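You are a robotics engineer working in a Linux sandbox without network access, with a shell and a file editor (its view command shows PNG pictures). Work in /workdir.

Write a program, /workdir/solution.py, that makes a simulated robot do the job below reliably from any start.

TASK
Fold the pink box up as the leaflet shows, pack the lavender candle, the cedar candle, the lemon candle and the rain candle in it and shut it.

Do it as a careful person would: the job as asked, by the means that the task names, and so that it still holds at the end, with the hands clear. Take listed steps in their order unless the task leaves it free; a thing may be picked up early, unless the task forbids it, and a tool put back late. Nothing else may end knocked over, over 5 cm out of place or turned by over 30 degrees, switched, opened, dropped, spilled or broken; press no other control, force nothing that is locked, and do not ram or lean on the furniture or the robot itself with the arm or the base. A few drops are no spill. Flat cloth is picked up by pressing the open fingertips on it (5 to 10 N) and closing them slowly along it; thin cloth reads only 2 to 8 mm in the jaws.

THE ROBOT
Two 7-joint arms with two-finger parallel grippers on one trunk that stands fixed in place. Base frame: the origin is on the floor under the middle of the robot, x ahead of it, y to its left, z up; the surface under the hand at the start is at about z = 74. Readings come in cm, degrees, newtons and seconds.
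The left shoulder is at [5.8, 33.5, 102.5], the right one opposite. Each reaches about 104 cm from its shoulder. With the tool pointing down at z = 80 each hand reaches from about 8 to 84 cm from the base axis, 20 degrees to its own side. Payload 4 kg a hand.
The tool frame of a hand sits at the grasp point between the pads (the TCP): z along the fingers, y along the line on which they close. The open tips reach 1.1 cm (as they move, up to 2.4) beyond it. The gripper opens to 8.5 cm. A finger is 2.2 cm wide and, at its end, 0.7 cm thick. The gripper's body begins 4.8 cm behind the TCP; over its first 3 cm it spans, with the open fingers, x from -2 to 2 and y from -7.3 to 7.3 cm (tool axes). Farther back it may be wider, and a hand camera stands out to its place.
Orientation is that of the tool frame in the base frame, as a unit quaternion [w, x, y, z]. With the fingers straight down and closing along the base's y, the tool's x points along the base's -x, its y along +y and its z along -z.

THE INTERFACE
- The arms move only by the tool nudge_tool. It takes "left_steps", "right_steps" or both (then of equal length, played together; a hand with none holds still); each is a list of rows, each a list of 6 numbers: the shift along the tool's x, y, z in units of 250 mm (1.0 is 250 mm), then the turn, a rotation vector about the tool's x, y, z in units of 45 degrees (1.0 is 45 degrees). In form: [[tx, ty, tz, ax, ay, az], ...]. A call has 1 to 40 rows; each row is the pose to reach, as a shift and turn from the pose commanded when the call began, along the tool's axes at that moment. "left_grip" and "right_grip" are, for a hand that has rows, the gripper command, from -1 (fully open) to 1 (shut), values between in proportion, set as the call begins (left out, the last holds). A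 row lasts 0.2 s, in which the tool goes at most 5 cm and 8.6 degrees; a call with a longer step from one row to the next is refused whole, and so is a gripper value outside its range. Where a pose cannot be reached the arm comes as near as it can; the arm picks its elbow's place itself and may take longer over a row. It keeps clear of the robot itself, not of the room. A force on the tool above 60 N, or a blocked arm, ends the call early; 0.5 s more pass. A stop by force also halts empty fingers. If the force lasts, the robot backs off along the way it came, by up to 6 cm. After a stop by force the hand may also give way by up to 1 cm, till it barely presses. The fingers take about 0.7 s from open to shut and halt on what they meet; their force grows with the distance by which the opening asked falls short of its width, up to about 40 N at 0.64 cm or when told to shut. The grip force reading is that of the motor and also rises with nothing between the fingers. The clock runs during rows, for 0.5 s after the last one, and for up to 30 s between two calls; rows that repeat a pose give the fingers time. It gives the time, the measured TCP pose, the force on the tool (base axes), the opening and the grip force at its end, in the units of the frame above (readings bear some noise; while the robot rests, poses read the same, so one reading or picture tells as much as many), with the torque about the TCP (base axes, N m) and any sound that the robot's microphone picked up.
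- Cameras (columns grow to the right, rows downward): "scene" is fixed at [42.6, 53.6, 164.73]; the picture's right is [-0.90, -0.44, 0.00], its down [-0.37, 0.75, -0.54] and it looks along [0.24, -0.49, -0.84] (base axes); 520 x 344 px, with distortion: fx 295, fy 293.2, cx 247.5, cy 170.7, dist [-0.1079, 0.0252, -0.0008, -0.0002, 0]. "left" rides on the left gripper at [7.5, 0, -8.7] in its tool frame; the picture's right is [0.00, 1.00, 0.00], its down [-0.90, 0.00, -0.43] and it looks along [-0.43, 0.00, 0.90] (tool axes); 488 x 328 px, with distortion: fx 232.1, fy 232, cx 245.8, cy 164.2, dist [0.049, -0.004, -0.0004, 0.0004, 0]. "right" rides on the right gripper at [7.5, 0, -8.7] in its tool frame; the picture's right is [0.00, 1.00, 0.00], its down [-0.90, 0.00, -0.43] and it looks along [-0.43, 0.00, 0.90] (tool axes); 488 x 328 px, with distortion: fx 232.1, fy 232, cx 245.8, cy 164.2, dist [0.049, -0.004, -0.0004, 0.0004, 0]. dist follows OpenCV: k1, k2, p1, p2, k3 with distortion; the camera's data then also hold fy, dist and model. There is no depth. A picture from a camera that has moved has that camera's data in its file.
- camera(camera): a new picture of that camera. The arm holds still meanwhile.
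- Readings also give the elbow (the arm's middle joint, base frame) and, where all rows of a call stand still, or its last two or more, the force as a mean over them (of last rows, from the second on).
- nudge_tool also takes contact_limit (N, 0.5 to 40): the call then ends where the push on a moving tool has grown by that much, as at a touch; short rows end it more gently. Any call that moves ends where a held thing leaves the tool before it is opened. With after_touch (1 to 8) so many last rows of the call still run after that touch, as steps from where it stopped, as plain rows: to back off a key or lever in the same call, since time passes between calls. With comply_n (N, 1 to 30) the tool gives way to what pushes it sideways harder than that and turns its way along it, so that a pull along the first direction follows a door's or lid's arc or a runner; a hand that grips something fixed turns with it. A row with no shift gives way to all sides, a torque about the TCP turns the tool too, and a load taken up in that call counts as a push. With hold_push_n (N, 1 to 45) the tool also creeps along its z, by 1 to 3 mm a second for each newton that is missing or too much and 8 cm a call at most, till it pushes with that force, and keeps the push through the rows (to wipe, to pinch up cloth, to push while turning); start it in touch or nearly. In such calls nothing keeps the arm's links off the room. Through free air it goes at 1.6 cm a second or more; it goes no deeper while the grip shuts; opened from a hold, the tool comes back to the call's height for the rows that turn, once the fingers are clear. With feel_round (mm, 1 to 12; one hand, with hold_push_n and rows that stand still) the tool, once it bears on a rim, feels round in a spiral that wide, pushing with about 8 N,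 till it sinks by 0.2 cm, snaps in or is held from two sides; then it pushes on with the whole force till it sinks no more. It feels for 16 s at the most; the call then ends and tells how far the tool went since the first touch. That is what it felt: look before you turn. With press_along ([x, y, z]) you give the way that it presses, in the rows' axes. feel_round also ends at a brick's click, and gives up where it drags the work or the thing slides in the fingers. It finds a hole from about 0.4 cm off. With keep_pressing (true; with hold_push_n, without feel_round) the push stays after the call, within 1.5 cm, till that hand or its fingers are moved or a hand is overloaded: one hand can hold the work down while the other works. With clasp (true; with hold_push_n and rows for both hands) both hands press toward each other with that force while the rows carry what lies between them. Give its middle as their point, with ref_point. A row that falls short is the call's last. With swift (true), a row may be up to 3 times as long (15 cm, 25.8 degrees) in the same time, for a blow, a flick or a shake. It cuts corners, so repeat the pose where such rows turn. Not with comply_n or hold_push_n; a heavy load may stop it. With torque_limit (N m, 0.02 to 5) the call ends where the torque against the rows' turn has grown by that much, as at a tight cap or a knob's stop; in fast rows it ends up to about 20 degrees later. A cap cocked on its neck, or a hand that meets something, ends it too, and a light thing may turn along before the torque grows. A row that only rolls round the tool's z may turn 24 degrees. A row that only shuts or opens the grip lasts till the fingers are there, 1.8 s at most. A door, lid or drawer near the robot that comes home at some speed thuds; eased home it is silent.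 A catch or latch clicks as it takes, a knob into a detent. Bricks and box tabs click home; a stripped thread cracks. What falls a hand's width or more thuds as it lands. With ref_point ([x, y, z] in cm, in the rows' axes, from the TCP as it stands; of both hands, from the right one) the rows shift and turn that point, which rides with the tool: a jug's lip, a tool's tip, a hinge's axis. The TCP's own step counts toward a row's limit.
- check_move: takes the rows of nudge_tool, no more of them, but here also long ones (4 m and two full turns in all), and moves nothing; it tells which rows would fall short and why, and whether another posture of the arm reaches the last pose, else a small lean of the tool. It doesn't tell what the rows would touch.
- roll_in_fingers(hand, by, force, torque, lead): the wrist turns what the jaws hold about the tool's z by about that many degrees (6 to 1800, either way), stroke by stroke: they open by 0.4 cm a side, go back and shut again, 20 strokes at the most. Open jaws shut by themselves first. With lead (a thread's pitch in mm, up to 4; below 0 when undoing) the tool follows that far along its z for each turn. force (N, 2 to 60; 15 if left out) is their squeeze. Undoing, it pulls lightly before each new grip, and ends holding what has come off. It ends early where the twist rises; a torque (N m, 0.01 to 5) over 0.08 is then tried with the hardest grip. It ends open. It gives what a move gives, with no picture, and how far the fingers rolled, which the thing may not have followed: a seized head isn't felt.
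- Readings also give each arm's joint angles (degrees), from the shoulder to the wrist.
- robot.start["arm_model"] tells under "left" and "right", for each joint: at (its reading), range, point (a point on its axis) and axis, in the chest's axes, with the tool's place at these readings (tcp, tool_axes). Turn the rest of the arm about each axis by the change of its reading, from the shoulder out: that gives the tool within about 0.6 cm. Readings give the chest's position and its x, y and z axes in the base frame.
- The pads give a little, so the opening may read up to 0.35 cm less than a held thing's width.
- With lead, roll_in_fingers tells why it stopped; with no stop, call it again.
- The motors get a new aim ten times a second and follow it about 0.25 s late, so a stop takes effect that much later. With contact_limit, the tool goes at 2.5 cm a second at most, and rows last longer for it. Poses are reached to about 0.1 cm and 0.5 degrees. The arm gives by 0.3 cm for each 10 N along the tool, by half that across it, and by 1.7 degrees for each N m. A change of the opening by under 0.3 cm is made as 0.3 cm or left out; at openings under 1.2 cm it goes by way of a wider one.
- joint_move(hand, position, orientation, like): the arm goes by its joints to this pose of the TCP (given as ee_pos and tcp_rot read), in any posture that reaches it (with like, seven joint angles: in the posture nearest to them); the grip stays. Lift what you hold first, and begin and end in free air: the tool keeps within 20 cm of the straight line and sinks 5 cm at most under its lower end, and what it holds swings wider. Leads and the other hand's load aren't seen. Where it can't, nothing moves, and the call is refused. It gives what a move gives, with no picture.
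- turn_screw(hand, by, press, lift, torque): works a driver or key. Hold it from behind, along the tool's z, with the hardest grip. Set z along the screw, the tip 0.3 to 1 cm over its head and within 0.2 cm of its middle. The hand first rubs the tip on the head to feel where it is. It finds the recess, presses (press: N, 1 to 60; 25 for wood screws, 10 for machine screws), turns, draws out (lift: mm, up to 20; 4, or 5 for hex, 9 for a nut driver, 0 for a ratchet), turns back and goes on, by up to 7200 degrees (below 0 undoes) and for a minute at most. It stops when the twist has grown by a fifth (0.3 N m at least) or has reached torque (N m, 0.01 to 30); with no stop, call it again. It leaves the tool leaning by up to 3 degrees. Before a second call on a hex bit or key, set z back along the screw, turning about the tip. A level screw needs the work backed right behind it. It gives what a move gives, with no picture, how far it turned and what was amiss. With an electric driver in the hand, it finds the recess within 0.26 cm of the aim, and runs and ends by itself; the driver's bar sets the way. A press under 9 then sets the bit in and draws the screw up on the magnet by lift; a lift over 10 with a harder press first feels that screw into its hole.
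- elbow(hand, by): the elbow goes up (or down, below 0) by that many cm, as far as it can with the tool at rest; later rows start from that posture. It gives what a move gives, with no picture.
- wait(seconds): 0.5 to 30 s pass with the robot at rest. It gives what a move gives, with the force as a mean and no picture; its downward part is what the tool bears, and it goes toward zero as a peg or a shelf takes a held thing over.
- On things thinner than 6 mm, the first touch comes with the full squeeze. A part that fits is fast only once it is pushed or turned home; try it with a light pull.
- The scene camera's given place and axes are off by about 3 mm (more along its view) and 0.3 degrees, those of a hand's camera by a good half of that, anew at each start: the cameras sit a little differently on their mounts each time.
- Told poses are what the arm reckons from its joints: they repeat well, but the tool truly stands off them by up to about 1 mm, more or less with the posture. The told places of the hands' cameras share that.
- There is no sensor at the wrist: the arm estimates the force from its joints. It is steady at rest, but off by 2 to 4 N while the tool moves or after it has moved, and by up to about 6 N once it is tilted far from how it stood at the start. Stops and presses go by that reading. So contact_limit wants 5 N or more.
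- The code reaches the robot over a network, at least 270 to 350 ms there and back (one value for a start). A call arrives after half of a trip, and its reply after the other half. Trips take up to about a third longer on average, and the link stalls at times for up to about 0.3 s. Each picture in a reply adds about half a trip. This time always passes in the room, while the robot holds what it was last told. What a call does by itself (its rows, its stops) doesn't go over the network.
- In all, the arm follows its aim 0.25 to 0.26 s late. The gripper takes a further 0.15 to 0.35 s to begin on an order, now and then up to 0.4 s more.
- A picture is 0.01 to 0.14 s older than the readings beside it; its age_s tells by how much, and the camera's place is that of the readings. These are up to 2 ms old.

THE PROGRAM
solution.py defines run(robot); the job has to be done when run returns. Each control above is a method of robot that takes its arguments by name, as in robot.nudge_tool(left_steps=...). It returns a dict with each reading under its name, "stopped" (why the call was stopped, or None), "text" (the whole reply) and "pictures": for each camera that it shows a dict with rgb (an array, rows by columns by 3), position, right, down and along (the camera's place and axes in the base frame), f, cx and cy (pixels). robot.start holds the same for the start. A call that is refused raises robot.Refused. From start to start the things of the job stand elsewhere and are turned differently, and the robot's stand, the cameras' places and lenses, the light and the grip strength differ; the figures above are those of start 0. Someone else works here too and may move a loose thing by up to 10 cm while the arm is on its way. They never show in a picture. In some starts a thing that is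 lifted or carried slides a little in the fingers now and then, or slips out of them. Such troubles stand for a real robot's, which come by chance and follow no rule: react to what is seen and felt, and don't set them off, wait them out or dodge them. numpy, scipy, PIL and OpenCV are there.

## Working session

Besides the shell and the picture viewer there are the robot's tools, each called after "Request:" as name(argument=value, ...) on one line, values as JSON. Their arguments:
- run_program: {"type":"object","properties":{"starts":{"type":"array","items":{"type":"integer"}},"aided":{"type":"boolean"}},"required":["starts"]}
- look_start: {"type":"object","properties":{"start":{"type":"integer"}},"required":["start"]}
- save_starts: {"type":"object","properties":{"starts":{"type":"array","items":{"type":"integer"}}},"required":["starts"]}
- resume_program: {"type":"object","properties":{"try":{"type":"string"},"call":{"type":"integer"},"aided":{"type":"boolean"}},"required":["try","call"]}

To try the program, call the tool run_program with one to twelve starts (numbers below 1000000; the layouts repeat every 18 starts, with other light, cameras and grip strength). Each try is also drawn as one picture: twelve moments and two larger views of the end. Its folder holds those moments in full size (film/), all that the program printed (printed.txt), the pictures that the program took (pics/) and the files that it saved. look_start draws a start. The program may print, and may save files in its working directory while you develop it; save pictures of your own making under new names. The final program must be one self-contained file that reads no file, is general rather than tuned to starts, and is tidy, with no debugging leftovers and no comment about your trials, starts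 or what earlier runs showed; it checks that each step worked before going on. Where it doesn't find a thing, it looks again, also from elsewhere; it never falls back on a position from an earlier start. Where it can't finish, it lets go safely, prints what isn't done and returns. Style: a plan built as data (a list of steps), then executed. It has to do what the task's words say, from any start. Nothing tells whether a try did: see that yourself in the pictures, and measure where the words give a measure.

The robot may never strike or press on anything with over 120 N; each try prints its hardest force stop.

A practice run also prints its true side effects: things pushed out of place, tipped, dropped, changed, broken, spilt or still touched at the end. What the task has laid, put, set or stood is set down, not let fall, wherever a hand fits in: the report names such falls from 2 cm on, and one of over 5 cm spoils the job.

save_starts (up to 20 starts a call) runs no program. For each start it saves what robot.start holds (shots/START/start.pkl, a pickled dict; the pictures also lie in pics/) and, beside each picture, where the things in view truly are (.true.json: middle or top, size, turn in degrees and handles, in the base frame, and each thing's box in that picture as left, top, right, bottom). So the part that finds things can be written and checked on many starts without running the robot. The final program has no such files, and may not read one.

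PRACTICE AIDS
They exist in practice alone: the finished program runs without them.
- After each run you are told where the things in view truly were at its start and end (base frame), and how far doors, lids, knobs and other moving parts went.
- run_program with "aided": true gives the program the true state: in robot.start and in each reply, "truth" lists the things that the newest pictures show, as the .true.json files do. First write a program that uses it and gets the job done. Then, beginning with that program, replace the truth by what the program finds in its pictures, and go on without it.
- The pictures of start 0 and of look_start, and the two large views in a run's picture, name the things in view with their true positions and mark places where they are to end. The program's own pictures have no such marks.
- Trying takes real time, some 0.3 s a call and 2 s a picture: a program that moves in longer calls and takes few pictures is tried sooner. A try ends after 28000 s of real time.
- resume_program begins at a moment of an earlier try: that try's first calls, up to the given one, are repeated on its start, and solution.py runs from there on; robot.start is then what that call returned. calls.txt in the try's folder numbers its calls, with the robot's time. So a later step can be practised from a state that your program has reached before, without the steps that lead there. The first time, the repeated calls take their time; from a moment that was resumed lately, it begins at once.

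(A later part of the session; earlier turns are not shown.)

Request:
run_program(starts=[20,24,27,29,33,34,35,18], aided=true)

```text
start 20: the program ran to its end; ended at 892 s after 387 calls; force stops 0; side effects: none; picture: runs/047_start20/film.png
truly, at the start (base frame, cm): pink box middle [65.8, 8.0, 74.1], turned 178.0 degrees; lavender candle middle [60.5, 39.2, 75.7], turned -101.0 degrees; pink box inside top [65.8, 7.8, 74.3], turned 178.0 degrees; cedar candle middle [71.0, 46.7, 75.7], turned 2.0 degrees; lemon candle middle [68.3, -36.7, 75.7], turned 93.0 degrees; rain candle middle [79.5, -35.6, 75.7], turned 77.0 degrees; pink box right lid wing middle [55.4, -13.9, 74.1], turned to 0.0 degrees (shut 90.0, open 0.0); pink box right front ear middle [55.5, 19.6, 74.1], turned to -0.0 degrees (shut 90.0, open 0.0); pink box right back ear middle [54.8, -2.8, 74.1], turned to 0.0 degrees (shut 90.0, open 0.0); pink box right side middle [55.1, 8.3, 74.1], turned to -0.0 degrees (shut 90.0, open 0.0); pink box wall top middle [66.3, 22.1, 74.1], turned to -0.0 degrees (shut 90.0, open 0.0); pink box inner wall middle [66.4, 24.9, 74.1], turned to -0.0 degrees (shut 90.0, open 0.0); pink box front wall middle [66.2, 19.2, 74.1], turned to -0.0 degrees (shut 90.0, open 0.0); pink box lid middle [65.1, -13.9, 74.1], turned to 0.0 degrees (shut 90.0, open 0.0); pink box lid flap middle [64.8, -24.2, 74.1], turned to 0.0 degrees (shut 90.0, open 0.0); pink box back wall middle [65.5, -3.2, 74.1], turned to -0.0 degrees (shut 90.0, open 0.0)
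truly, at the end (base frame, cm): pink box middle [63.8, 0.1, 74.1], turned 179.0 degrees; pink box wall top middle [63.9, 8.5, 79.3], turned to 86.7 degrees (shut 90.0, open 0.0); pink box lid flap middle [63.9, 7.7, 77.5], turned to 90.0 degrees (shut 90.0, open 0.0); pink box lid middle [63.8, -0.5, 79.4], turned to 89.8 degrees (shut 90.0, open 0.0); pink box inner wall middle [63.9, 8.1, 76.8], turned to 92.5 degrees (shut 90.0, open 0.0); pink box front wall middle [63.9, 8.8, 76.7], turned to 89.4 degrees (shut 90.0, open 0.0); pink box left lid wing middle [71.4, -0.2, 77.5], turned to 90.9 degrees (shut 90.0, open 0.0); pink box right lid wing middle [56.2, 0.0, 77.5], turned to 93.4 degrees (shut 90.0, open 0.0); pink box left side middle [72.0, 0.0, 76.7], turned to 89.1 degrees (shut 90.0, open 0.0); pink box right side middle [55.6, 0.2, 76.7], turned to 89.1 degrees (shut 90.0, open 0.0); pink box back wall middle [63.7, -8.6, 76.7], turned to 89.0 degrees (shut 90.0, open 0.0); pink box left back ear middle [69.0, -8.3, 76.7], turned to 89.5 degrees (shut 90.0, open 0.0); leaflet middle [103.8, -1.3, 87.3], turned -110.0 degrees
truly, parts that move: pink box right lid wing turns from 90 (shut) to 0 (open) degrees: 0 at the start, 0 to 169.3 on the way, 93.4 at the end; pink box right front ear turns from 90 (shut) to 0 (open) degrees: -0 at the start, -67.1 to 167.1 on the way, 89.6 at the end; pink box right back ear turns from 90 (shut) to 0 (open) degrees: 0 at the start, -67.1 to 169.1 on the way, 91 at the end; pink box right side turns from 90 (shut) to 0 (open) degrees: -0 at the start, -0 to 158.1 on the way, 89.1 at the end; pink box wall top turns from 90 (shut) to 0 (open) degrees: -0 at the start, -0 to 111.7 on the way, 86.7 at the end; pink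 box inner wall turns from 90 (shut) to 0 (open) degrees: -0 at the start, -0 to 108 on the way, 92.5 at the end; pink box front wall turns from 90 (shut) to 0 (open) degrees: -0 at the start, -0 to 90.4 on the way, 89.4 at the end; pink box lid turns from 90 (shut) to 0 (open) degrees: 0 at the start, -1.9 to 89.8 on the way, 89.8 at the end
The box is folded, packed and shut. 387 890.9

start 24: the program ran to its end; ended at 814 s after 366 calls; force stops 0; side effects: none; picture: runs/047_start24/film.png
truly, at the start (base frame, cm): pink box middle [65.5, 6.7, 74.1], turned -170.0 degrees; lavender candle middle [59.2, 42.9, 75.7], turned 121.0 degrees; pink box inside top [65.5, 6.5, 74.3], turned -170.0 degrees; cedar candle middle [74.4, 38.9, 75.7], turned 118.0 degrees; lemon candle middle [61.2, -34.0, 75.7], turned -20.0 degrees; rain candle middle [57.0, -25.1, 75.7], turned -18.0 degrees; pink box right front ear middle [53.0, 16.0, 74.1], turned to -0.0 degrees (shut 90.0, open 0.0); pink box inner wall middle [62.6, 23.4, 74.1], turned to -0.0 degrees (shut 90.0, open 0.0); pink box wall top middle [63.1, 20.6, 74.1], turned to -0.0 degrees (shut 90.0, open 0.0); pink box front wall middle [63.6, 17.8, 74.1], turned to -0.0 degrees (shut 90.0, open 0.0); pink box right side middle [54.9, 4.9, 74.1], turned to -0.0 degrees (shut 90.0, open 0.0); pink box right lid wing middle [59.7, -16.9, 74.1], turned to 0.0 degrees (shut 90.0, open 0.0); pink box right back ear middle [56.8, -6.1, 74.1], turned to 0.0 degrees (shut 90.0, open 0.0); pink box left front ear middle [74.1, 19.6, 74.1], turned to -0.0 degrees (shut 90.0, open 0.0); pink box lid middle [69.2, -14.9, 74.1], turned to 0.0 degrees (shut 90.0, open 0.0); pink box lid flap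 middle [71.0, -25.0, 74.1], turned to 0.0 degrees (shut 90.0, open 0.0)
truly, at the end (base frame, cm): pink box middle [59.0, 0.5, 74.1], turned -180.0 degrees; pink box wall top middle [59.0, 8.9, 79.3], turned to 85.2 degrees (shut 90.0, open 0.0); pink box lid flap middle [59.0, 8.1, 77.5], turned to 91.3 degrees (shut 90.0, open 0.0); pink box lid middle [59.0, 0.0, 79.5], turned to 88.6 degrees (shut 90.0, open 0.0); pink box inner wall middle [59.0, 8.5, 76.8], turned to 94.0 degrees (shut 90.0, open 0.0); pink box front wall middle [59.0, 9.2, 76.7], turned to 89.4 degrees (shut 90.0, open 0.0); pink box left lid wing middle [66.7, 0.4, 77.5], turned to 89.9 degrees (shut 90.0, open 0.0); pink box left side middle [67.2, 0.5, 76.7], turned to 89.1 degrees (shut 90.0, open 0.0); pink box back wall middle [59.0, -8.2, 76.7], turned to 90.0 degrees (shut 90.0, open 0.0); pink box right lid wing middle [51.2, 0.4, 77.5], turned to 88.4 degrees (shut 90.0, open 0.0); pink box left back ear middle [64.3, -7.8, 76.7], turned to 89.6 degrees (shut 90.0, open 0.0); pink box right side middle [50.8, 0.5, 76.7], turned to 89.3 degrees (shut 90.0, open 0.0); leaflet middle [102.4, 4.2, 87.3], turned -105.0 degrees
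truly, parts that move: pink box right front ear turns from 90 (shut) to 0 (open) degrees: -0 at the start, -71.7 to 169 on the way, 89.6 at the end; pink box inner wall turns from 90 (shut) to 0 (open) degrees: -0 at the start, -0 to 107.4 on the way, 94 at the end; pink box wall top turns from 90 (shut) to 0 (open) degrees: -0 at the start, -0 to 109.2 on the way, 85.2 at the end; pink box front wall turns from 90 (shut) to 0 (open) degrees: -0 at the start, -0 to 90.3 on the way, 89.4 at the end; pink box right side turns from 90 (shut) to 0 (open) degrees: -0 at the start, -0 to 159.3 on the way, 89.3 at the end; pink box right lid wing turns from 90 (shut) to 0 (open) degrees: 0 at the start, 0 to 168.3 on the way, 88.4 at the end; pink box right back ear turns from 90 (shut) to 0 (open) degrees: 0 at the start, -71.7 to 166.7 on the way, 89.6 at the end; pink box left front ear turns from 90 (shut) to 0 (open) degrees: -0 at the start, -37 to 166.2 on the way, 89.6 at the end
The box is folded, packed and shut. 366 813.0

start 27: the program ran to its end; ended at 823 s after 371 calls; force stops 0; side effects: none; picture: runs/047_start27/film.png
truly, at the start (base frame, cm): pink box middle [66.5, 3.1, 74.1], turned 167.0 degrees; lavender candle middle [63.1, 38.7, 75.7], turned -26.0 degrees; pink box inside top [66.4, 3.0, 74.3], turned 167.0 degrees; cedar candle middle [54.5, 32.0, 75.7], turned -58.0 degrees; lemon candle middle [76.5, -25.3, 75.7], turned -97.0 degrees; rain candle middle [65.4, -34.1, 75.7], turned -67.0 degrees; pink box right front ear middle [58.6, 16.5, 74.1], turned to 0.0 degrees (shut 90.0, open 0.0); pink box right side middle [56.0, 5.5, 74.1], turned to 0.0 degrees (shut 90.0, open 0.0); pink box front wall middle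 [69.0, 14.1, 74.1], turned to 0.0 degrees (shut 90.0, open 0.0); pink box wall top middle [69.7, 16.9, 74.1], turned to 0.0 degrees (shut 90.0, open 0.0); pink box inner wall middle [70.3, 19.6, 74.1], turned to 0.0 degrees (shut 90.0, open 0.0); pink box right back ear middle [53.5, -5.3, 74.1], turned to 0.0 degrees (shut 90.0, open 0.0); pink box right lid wing middle [52.0, -16.4, 74.1], turned to 0.0 degrees (shut 90.0, open 0.0); pink box left front ear middle [79.4, 11.7, 74.1], turned to -0.0 degrees (shut 90.0, open 0.0); pink box lid middle [61.5, -18.2, 74.1], turned to -0.0 degrees (shut 90.0, open 0.0); pink box back wall middle [63.9, -7.8, 74.1], turned to 0.0 degrees (shut 90.0, open 0.0)
truly, at the end (base frame, cm): pink box middle [58.9, 1.0, 74.1], turned -180.0 degrees; pink box wall top middle [58.8, 9.3, 79.3], turned to 85.2 degrees (shut 90.0, open 0.0); pink box lid flap middle [58.8, 8.6, 77.4], turned to 91.0 degrees (shut 90.0, open 0.0); pink box lid middle [58.9, 0.5, 79.4], turned to 89.0 degrees (shut 90.0, open 0.0); pink box inner wall middle [58.8, 8.9, 76.8], turned to 94.0 degrees (shut 90.0, open 0.0); pink box front wall middle [58.8, 9.7, 76.7], turned to 89.4 degrees (shut 90.0, open 0.0); pink box left lid wing middle [66.6, 0.9, 77.4], turned to 89.6 degrees (shut 90.0, open 0.0); pink box left side middle [67.1, 1.0, 76.7], turned to 89.1 degrees (shut 90.0, open 0.0); pink box back wall middle [58.9, -7.7, 76.7], turned to 90.0 degrees (shut 90.0, open 0.0); pink box right lid wing middle [51.2, 0.8, 77.4], turned to 89.0 degrees (shut 90.0, open 0.0); pink box left back ear middle [64.3, -7.3, 76.7], turned to 89.6 degrees (shut 90.0, open 0.0); pink box right side middle [50.7, 0.9, 76.7], turned to 89.4 degrees (shut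 90.0, open 0.0); leaflet middle [96.1, -0.7, 87.3], turned -97.0 degrees
truly, parts that move: pink box right front ear turns from 90 (shut) to 0 (open) degrees: 0 at the start, -69.3 to 167.6 on the way, 89.6 at the end; pink box right side turns from 90 (shut) to 0 (open) degrees: 0 at the start, 0 to 158.7 on the way, 89.4 at the end; pink box front wall turns from 90 (shut) to 0 (open) degrees: 0 at the start, -0.1 to 90.5 on the way, 89.4 at the end; pink box wall top turns from 90 (shut) to 0 (open) degrees: 0 at the start, 0 to 105.7 on the way, 85.2 at the end; pink box inner wall turns from 90 (shut) to 0 (open) degrees: 0 at the start, 0 to 109.1 on the way, 94 at the end; pink box right back ear turns from 90 (shut) to 0 (open) degrees: 0 at the start, -69.3 to 166.9 on the way, 89.6 at the end; pink box right lid wing turns from 90 (shut) to 0 (open) degrees: 0 at the start, 0 to 169.9 on the way, 89 at the end; pink box left front ear turns from 90 (shut) to 0 (open) degrees: -0 at the start, -42.5 to 165.9 on the way, 89.6 at the end
The box is folded, packed and shut. 371 822.1

start 29: the program ran to its end; ended at 898 s after 411 calls; force stops 0; side effects: none; picture: runs/047_start29/film.png
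truly, at the start (base frame, cm): pink box middle [65.4, 2.6, 74.1], turned 171.0 degrees; lavender candle middle [66.3, 32.9, 75.7], turned 75.0 degrees; pink box inside top [65.3, 2.4, 74.3], turned 171.0 degrees; cedar candle middle [68.5, 40.9, 75.7], turned 69.0 degrees; lemon candle middle [83.3, -31.4, 75.7], turned -116.0 degrees; rain candle middle [72.1, -34.9, 75.7], turned -48.0 degrees; pink box right front ear middle [56.5, 15.3, 74.1], turned to -0.0 degrees (shut 90.0, open 0.0); pink box right lid wing middle [52.3, -17.9, 74.1], turned to 0.0 degrees (shut 90.0, open 0.0); pink box inner wall middle [68.0, 19.3, 74.1], turned to -0.0 degrees (shut 90.0, open 0.0); pink box wall top middle [67.6, 16.5, 74.1], turned to -0.0 degrees (shut 90.0, open 0.0); pink box right side middle [54.8, 4.2, 74.1], turned to -0.0 degrees (shut 90.0, open 0.0); pink box front wall middle [67.1, 13.7, 74.1], turned to -0.0 degrees (shut 90.0, open 0.0); pink box lid middle [61.9, -19.1, 74.1], turned to 0.0 degrees (shut 90.0, open 0.0); pink box lid flap middle [60.3, -29.2, 74.1], turned to 0.0 degrees (shut 90.0, open 0.0); pink box right back ear middle [53.0, -6.8, 74.1], turned to 0.0 degrees (shut 90.0, open 0.0); pink box back wall middle [63.6, -8.5, 74.1], turned to -0.0 degrees (shut 90.0, open 0.0)
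truly, at the end (base frame, cm): pink box middle [63.8, 1.3, 74.1], turned -180.0 degrees; pink box wall top middle [63.8, 9.6, 79.3], turned to 85.8 degrees (shut 90.0, open 0.0); pink box lid flap middle [63.8, 8.8, 77.4], turned to 87.9 degrees (shut 90.0, open 0.0); pink box lid middle [63.8, 0.6, 79.4], turned to 91.6 degrees (shut 90.0, open 0.0); pink box inner wall middle [63.8, 9.3, 76.8], turned to 93.4 degrees (shut 90.0, open 0.0); pink box front wall middle [63.8, 10.0, 76.7], turned to 89.4 degrees (shut 90.0, open 0.0); pink box left lid wing middle [71.5, 0.9, 77.4], turned to 89.3 degrees (shut 90.0, open 0.0); pink box right lid wing middle [56.2, 0.9, 77.4], turned to 93.5 degrees (shut 90.0, open 0.0); pink box left side middle [71.9, 1.3, 76.7], turned to 89.9 degrees (shut 90.0, open 0.0); pink box right side middle [55.6, 1.3, 76.7], turned to 89.2 degrees (shut 90.0, open 0.0); pink box back wall middle [63.8, -7.5, 76.7], turned to 87.5 degrees (shut 90.0, open 0.0)
truly, parts that move: pink box right front ear turns from 90 (shut) to 0 (open) degrees: -0 at the start, -64.9 to 166.5 on the way, 89.6 at the end; pink box right lid wing turns from 90 (shut) to 0 (open) degrees: 0 at the start, 0 to 172 on the way, 93.5 at the end; pink box inner wall turns from 90 (shut) to 0 (open) degrees: -0 at the start, -0 to 108.4 on the way, 93.4 at the end; pink box wall top turns from 90 (shut) to 0 (open) degrees: -0 at the start, -0 to 109.4 on the way, 85.8 at the end; pink box right side turns from 90 (shut) to 0 (open) degrees: -0 at the start, -0 to 157.5 on the way, 89.2 at the end; pink box front wall turns from 90 (shut) to 0 (open) degrees: -0 at the start, -0 to 90.5 on the way, 89.4 at the end; pink box lid turns from 90 (shut) to 0 (open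) degrees: 0 at the start, -1.8 to 91.6 on the way, 91.6 at the end; pink box lid flap turns from 90 (shut) to 0 (open) degrees: 0 at the start, 0 to 107.8 on the way, 87.9 at the end
The box is folded, packed and shut. 411 896.9

start 33: the program ran to its end; ended at 854 s after 377 calls; force stops 0; side effects: none; picture: runs/047_start33/film.png
truly, at the start (base frame, cm): pink box middle [64.3, 2.8, 74.1], turned 169.0 degrees; lavender candle middle [52.3, 29.5, 75.7], turned -173.0 degrees; pink box inside top [64.2, 2.6, 74.3], turned 169.0 degrees; cedar candle middle [69.1, 36.4, 75.7], turned 103.0 degrees; lemon candle middle [83.8, -33.5, 75.7], turned 100.0 degrees; rain candle middle [55.0, -45.9, 75.7], turned -160.0 degrees; pink box lid flap middle [58.0, -28.8, 74.1], turned to 0.0 degrees (shut 90.0, open 0.0); pink box lid middle [60.0, -18.7, 74.1], turned to 0.0 degrees (shut 90.0, open 0.0); pink box right lid wing middle [50.4, -17.2, 74.1], turned to 0.0 degrees (shut 90.0, open 0.0); pink box right front ear middle [55.9, 15.9, 74.1], turned to -0.0 degrees (shut 90.0, open 0.0); pink box left lid wing middle [69.4, -20.9, 74.1], turned to 0.0 degrees (shut 90.0, open 0.0); pink box right side middle [53.7, 4.9, 74.1], turned to -0.0 degrees (shut 90.0, open 0.0); pink box front wall middle [66.4, 13.8, 74.1], turned to -0.0 degrees (shut 90.0, open 0.0); pink box wall top middle [67.0, 16.6, 74.1], turned to -0.0 degrees (shut 90.0, open 0.0); pink box inner wall middle [67.6, 19.4, 74.1], turned to -0.0 degrees (shut 90.0, open 0.0); pink box back wall middle [62.1, -8.2, 74.1], turned to -0.0 degrees (shut 90.0, open 0.0)
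truly, at the end (base frame, cm): pink box middle [58.7, 1.1, 74.1], turned -180.0 degrees; pink box wall top middle [58.7, 9.5, 79.3], turned to 86.4 degrees (shut 90.0, open 0.0); pink box lid middle [58.7, 0.4, 79.4], turned to 91.8 degrees (shut 90.0, open 0.0); pink box lid flap middle [58.7, 8.6, 77.4], turned to 87.8 degrees (shut 90.0, open 0.0); pink box inner wall middle [58.7, 9.1, 76.8], turned to 92.7 degrees (shut 90.0, open 0.0); pink box front wall middle [58.7, 9.8, 76.7], turned to 89.4 degrees (shut 90.0, open 0.0); pink box left lid wing middle [66.4, 0.8, 77.4], turned to 89.8 degrees (shut 90.0, open 0.0); pink box left side middle [66.9, 1.1, 76.7], turned to 89.2 degrees (shut 90.0, open 0.0); pink box back wall middle [58.7, -7.7, 76.7], turned to 87.5 degrees (shut 90.0, open 0.0); pink box right lid wing middle [50.9, 0.7, 77.4], turned to 87.9 degrees (shut 90.0, open 0.0); pink box right side middle [50.5, 1.1, 76.7], turned to 89.5 degrees (shut 90.0, open 0.0); leaflet middle [94.1, -0.8, 87.3], turned -86.0 degrees
truly, parts that move: pink box lid flap turns from 90 (shut) to 0 (open) degrees: 0 at the start, 0 to 110.4 on the way, 87.8 at the end; pink box lid turns from 90 (shut) to 0 (open) degrees: 0 at the start, -1.9 to 91.8 on the way, 91.8 at the end; pink box right lid wing turns from 90 (shut) to 0 (open) degrees: 0 at the start, 0 to 167.6 on the way, 87.9 at the end; pink box right front ear turns from 90 (shut) to 0 (open) degrees: -0 at the start, -70.3 to 166.9 on the way, 89.6 at the end; pink box left lid wing turns from 90 (shut) to 0 (open) degrees: 0 at the start, 0 to 170.9 on the way, 89.8 at the end; pink box right side turns from 90 (shut) to 0 (open) degrees: -0 at the start, -0 to 158.9 on the way, 89.5 at the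 end; pink box front wall turns from 90 (shut) to 0 (open) degrees: -0 at the start, -0.1 to 90.5 on the way, 89.4 at the end; pink box wall top turns from 90 (shut) to 0 (open) degrees: -0 at the start, -0 to 104.3 on the way, 86.4 at the end
The box is folded, packed and shut. 377 853.1

start 34: the program ran to its end; ended at 989 s after 444 calls; force stops 0; side effects: none; picture: runs/047_start34/film.png
truly, at the start (base frame, cm): pink box middle [66.1, 13.6, 74.1], turned -177.0 degrees; lavender candle middle [81.4, 42.0, 75.7], turned 92.0 degrees; pink box inside top [66.1, 13.5, 74.3], turned -177.0 degrees; cedar candle middle [62.0, 43.9, 75.7], turned 72.0 degrees; lemon candle middle [54.4, -34.5, 75.7], turned 10.0 degrees; rain candle middle [64.7, -28.7, 75.7], turned -15.0 degrees; pink box right lid wing middle [57.4, -9.0, 74.1], turned to 0.0 degrees (shut 90.0, open 0.0); pink box lid middle [67.1, -8.3, 74.1], turned to 0.0 degrees (shut 90.0, open 0.0); pink box right back ear middle [55.9, 2.0, 74.1], turned to 0.0 degrees (shut 90.0, open 0.0); pink box lid flap middle [67.5, -18.5, 74.1], turned to 0.0 degrees (shut 90.0, open 0.0); pink box right front ear middle [54.9, 24.4, 74.1], turned to -0.0 degrees (shut 90.0, open 0.0); pink box back wall middle [66.6, 2.4, 74.1], turned to -0.0 degrees (shut 90.0, open 0.0); pink box right side middle [55.4, 13.1, 74.1], turned to -0.0 degrees (shut 90.0, open 0.0); pink box inner wall middle [65.3, 30.6, 74.1], turned to -0.0 degrees (shut 90.0, open 0.0); pink box wall top middle [65.5, 27.7, 74.1], turned to -0.0 degrees (shut 90.0, open 0.0); pink box left lid wing middle [76.8, -8.2, 74.1], turned to 0.0 degrees (shut 90.0, open 0.0)
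truly, at the end (base frame, cm): pink box middle [58.8, 1.4, 74.1], turned -180.0 degrees; pink box wall top middle [58.8, 9.7, 79.3], turned to 84.8 degrees (shut 90.0, open 0.0); pink box lid middle [58.8, 0.9, 79.4], turned to 89.5 degrees (shut 90.0, open 0.0); pink box lid flap middle [58.8, 9.0, 77.4], turned to 90.4 degrees (shut 90.0, open 0.0); pink box inner wall middle [58.8, 9.4, 76.8], turned to 94.4 degrees (shut 90.0, open 0.0); pink box front wall middle [58.8, 10.1, 76.7], turned to 89.5 degrees (shut 90.0, open 0.0); pink box left lid wing middle [66.5, 1.2, 77.4], turned to 90.6 degrees (shut 90.0, open 0.0); pink box left side middle [67.0, 1.4, 76.7], turned to 89.1 degrees (shut 90.0, open 0.0); pink box back wall middle [58.8, -7.3, 76.7], turned to 89.5 degrees (shut 90.0, open 0.0); pink box right lid wing middle [51.1, 1.2, 77.4], turned to 90.3 degrees (shut 90.0, open 0.0); pink box left back ear middle [64.1, -6.9, 76.7], turned to 89.6 degrees (shut 90.0, open 0.0); pink box right side middle [50.6, 1.4, 76.7], turned to 89.2 degrees (shut 90.0, open 0.0); leaflet middle [93.5, 8.2, 87.3], turned -94.0 degrees
truly, parts that move: pink box right lid wing turns from 90 (shut) to 0 (open) degrees: 0 at the start, 0 to 171.4 on the way, 90.3 at the end; pink box lid turns from 90 (shut) to 0 (open) degrees: 0 at the start, -1.8 to 89.5 on the way, 89.5 at the end; pink box right back ear turns from 90 (shut) to 0 (open) degrees: 0 at the start, -72.2 to 167 on the way, 89.6 at the end; pink box lid flap turns from 90 (shut) to 0 (open) degrees: 0 at the start, 0 to 109.7 on the way, 90.4 at the end; pink box right front ear turns from 90 (shut) to 0 (open) degrees: -0 at the start, -72.3 to 167 on the way, 89.6 at the end; pink box back wall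 turns from 90 (shut) to 0 (open) degrees: -0 at the start, -0.3 to 90.5 on the way, 89.5 at the end; pink box right side turns from 90 (shut) to 0 (open) degrees: -0 at the start, -0 to 159.4 on the way, 89.2 at the end; pink box inner wall turns from 90 (shut) to 0 (open) degrees: -0 at the start, -0 to 109.3 on the way, 94.4 at the end
The box is folded, packed and shut. 444 987.8

start 35: the program ran to its end; ended at 857 s after 378 calls; force stops 0; side effects: none; picture: runs/047_start35/film.png
truly, at the start (base frame, cm): pink box middle [65.7, 13.0, 74.1], turned 178.0 degrees; lavender candle middle [59.4, 47.1, 75.7], turned -123.0 degrees; pink box inside top [65.7, 12.9, 74.3], turned 178.0 degrees; cedar candle middle [84.6, 47.2, 75.7], turned 8.0 degrees; lemon candle middle [66.3, -25.4, 75.7], turned -37.0 degrees; rain candle middle [66.6, -39.3, 75.7], turned -177.0 degrees; pink box right front ear middle [55.5, 24.7, 74.1], turned to -0.0 degrees (shut 90.0, open 0.0); pink box inner wall middle [66.5, 30.0, 74.1], turned to -0.0 degrees (shut 90.0, open 0.0); pink box wall top middle [66.3, 27.1, 74.1], turned to -0.0 degrees (shut 90.0, open 0.0); pink box front wall middle [66.2, 24.3, 74.1], turned to -0.0 degrees (shut 90.0, open 0.0); pink box right side middle [55.0, 13.5, 74.1], turned to -0.0 degrees (shut 90.0, open 0.0); pink box right lid wing middle [55.1, -8.8, 74.1], turned to 0.0 degrees (shut 90.0, open 0.0); pink box right back ear middle [54.6, 2.3, 74.1], turned to 0.0 degrees (shut 90.0, open 0.0); pink box left front ear middle [76.9, 23.8, 74.1], turned to -0.0 degrees (shut 90.0, open 0.0); pink box lid middle [64.8, -8.9, 74.1], turned to 0.0 degrees (shut 90.0, open 0.0); pink box back wall middle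 [65.2, 1.8, 74.1], turned to -0.0 degrees (shut 90.0, open 0.0)
truly, at the end (base frame, cm): pink box wall top middle [63.8, 9.4, 79.3], turned to 83.8 degrees (shut 90.0, open 0.0); pink box lid middle [63.8, 0.5, 79.2], turned to 90.9 degrees (shut 90.0, open 0.0); pink box lid flap middle [63.8, 8.6, 77.1], turned to 89.2 degrees (shut 90.0, open 0.0); pink box inner wall middle [63.8, 9.0, 76.8], turned to 95.4 degrees (shut 90.0, open 0.0); pink box front wall middle [63.8, 9.7, 76.7], turned to 89.5 degrees (shut 90.0, open 0.0); pink box left lid wing middle [71.5, 0.8, 77.2], turned to 90.6 degrees (shut 90.0, open 0.0); pink box right lid wing middle [56.0, 0.8, 77.2], turned to 87.9 degrees (shut 90.0, open 0.0); pink box left side middle [72.0, 1.0, 76.7], turned to 89.2 degrees (shut 90.0, open 0.0); pink box right side middle [55.6, 1.0, 76.7], turned to 89.2 degrees (shut 90.0, open 0.0); pink box back wall middle [63.8, -7.7, 76.7], turned to 89.5 degrees (shut 90.0, open 0.0); pink box left back ear middle [69.1, -7.3, 76.7], turned to 89.6 degrees (shut 90.0, open 0.0); leaflet middle [103.5, -2.8, 87.3], turned -81.0 degrees
truly, parts that move: pink box right front ear turns from 90 (shut) to 0 (open) degrees: -0 at the start, -71 to 166.7 on the way, 89.6 at the end; pink box inner wall turns from 90 (shut) to 0 (open) degrees: -0 at the start, -0 to 109.4 on the way, 95.4 at the end; pink box wall top turns from 90 (shut) to 0 (open) degrees: -0 at the start, -0 to 107.7 on the way, 83.8 at the end; pink box front wall turns from 90 (shut) to 0 (open) degrees: -0 at the start, -0 to 90.5 on the way, 89.5 at the end; pink box right side turns from 90 (shut) to 0 (open) degrees: -0 at the start, -0 to 159 on the way, 89.2 at the end; pink box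 right lid wing turns from 90 (shut) to 0 (open) degrees: 0 at the start, 0 to 166.3 on the way, 87.9 at the end; pink box right back ear turns from 90 (shut) to 0 (open) degrees: 0 at the start, -71 to 168 on the way, 89.6 at the end; pink box left front ear turns from 90 (shut) to 0 (open) degrees: -0 at the start, -39.2 to 168.7 on the way, 89.6 at the end
The box is folded, packed and shut. 378 856.1

start 18: the program ran to its end; ended at 847 s after 363 calls; force stops 0; side effects: none; picture: runs/047_start18/film.png
truly, at the start (base frame, cm): pink box middle [66.9, 6.4, 74.1], turned -179.0 degrees; lavender candle middle [66.6, 41.9, 75.7], turned 0.0 degrees; pink box inside top [66.9, 6.3, 74.3], turned -179.0 degrees; cedar candle middle [58.1, 38.6, 75.7], turned -152.0 degrees; lemon candle middle [62.7, -34.8, 75.7], turned -153.0 degrees; rain candle middle [74.3, -32.1, 75.7], turned 71.0 degrees; pink box right lid wing middle [57.5, -15.9, 74.1], turned to 0.0 degrees (shut 90.0, open 0.0); pink box right back ear middle [56.3, -4.8, 74.1], turned to 0.0 degrees (shut 90.0, open 0.0); pink box lid middle [67.2, -15.5, 74.1], turned to 0.0 degrees (shut 90.0, open 0.0); pink box back wall middle [67.0, -4.8, 74.1], turned to -0.0 degrees (shut 90.0, open 0.0); pink box lid flap middle [67.3, -25.7, 74.1], turned to 0.0 degrees (shut 90.0, open 0.0); pink box right front ear middle [56.1, 17.6, 74.1], turned to -0.0 degrees (shut 90.0, open 0.0); pink box right side middle [56.2, 6.3, 74.1], turned to -0.0 degrees (shut 90.0, open 0.0); pink box left lid wing middle [76.8, -15.7, 74.1], turned to 0.0 degrees (shut 90.0, open 0.0); pink box inner wall middle [66.7, 23.4, 74.1], turned to -0.0 degrees (shut 90.0, open 0.0); pink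 box wall top middle [66.8, 20.6, 74.1], turned to -0.0 degrees (shut 90.0, open 0.0)
truly, at the end (base frame, cm): pink box middle [59.0, 0.6, 74.1], turned 180.0 degrees; pink box wall top middle [59.0, 9.0, 79.3], turned to 88.3 degrees (shut 90.0, open 0.0); pink box lid flap middle [59.0, 8.1, 77.4], turned to 87.9 degrees (shut 90.0, open 0.0); pink box lid middle [59.0, -0.1, 79.4], turned to 91.7 degrees (shut 90.0, open 0.0); pink box inner wall middle [59.0, 8.6, 76.8], turned to 90.9 degrees (shut 90.0, open 0.0); pink box front wall middle [59.0, 9.3, 76.7], turned to 89.4 degrees (shut 90.0, open 0.0); pink box left lid wing middle [66.7, 0.2, 77.4], turned to 89.5 degrees (shut 90.0, open 0.0); pink box left side middle [67.2, 0.6, 76.7], turned to 89.5 degrees (shut 90.0, open 0.0); pink box back wall middle [58.9, -8.2, 76.7], turned to 87.4 degrees (shut 90.0, open 0.0); pink box right lid wing middle [51.2, 0.3, 77.4], turned to 88.3 degrees (shut 90.0, open 0.0); pink box right side middle [50.8, 0.7, 76.7], turned to 89.4 degrees (shut 90.0, open 0.0); leaflet middle [95.1, -6.4, 87.3], turned -90.0 degrees
truly, parts that move: pink box right lid wing turns from 90 (shut) to 0 (open) degrees: 0 at the start, 0 to 168.3 on the way, 88.3 at the end; pink box right back ear turns from 90 (shut) to 0 (open) degrees: 0 at the start, -71.8 to 166.2 on the way, 89.4 at the end; pink box lid turns from 90 (shut) to 0 (open) degrees: 0 at the start, -1.8 to 91.7 on the way, 91.7 at the end; pink box back wall turns from 90 (shut) to 0 (open) degrees: -0 at the start, -0.2 to 90.5 on the way, 87.4 at the end; pink box lid flap turns from 90 (shut) to 0 (open) degrees: 0 at the start, 0 to 106.2 on the way, 87.9 at the end; pink box right front ear turns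 from 90 (shut) to 0 (open) degrees: -0 at the start, -71.9 to 167.3 on the way, 89.6 at the end; pink box right side turns from 90 (shut) to 0 (open) degrees: -0 at the start, -0 to 159.3 on the way, 89.4 at the end; pink box left lid wing turns from 90 (shut) to 0 (open) degrees: 0 at the start, 0 to 170.3 on the way, 89.5 at the end
The box is folded, packed and shut. 363 846.1
```

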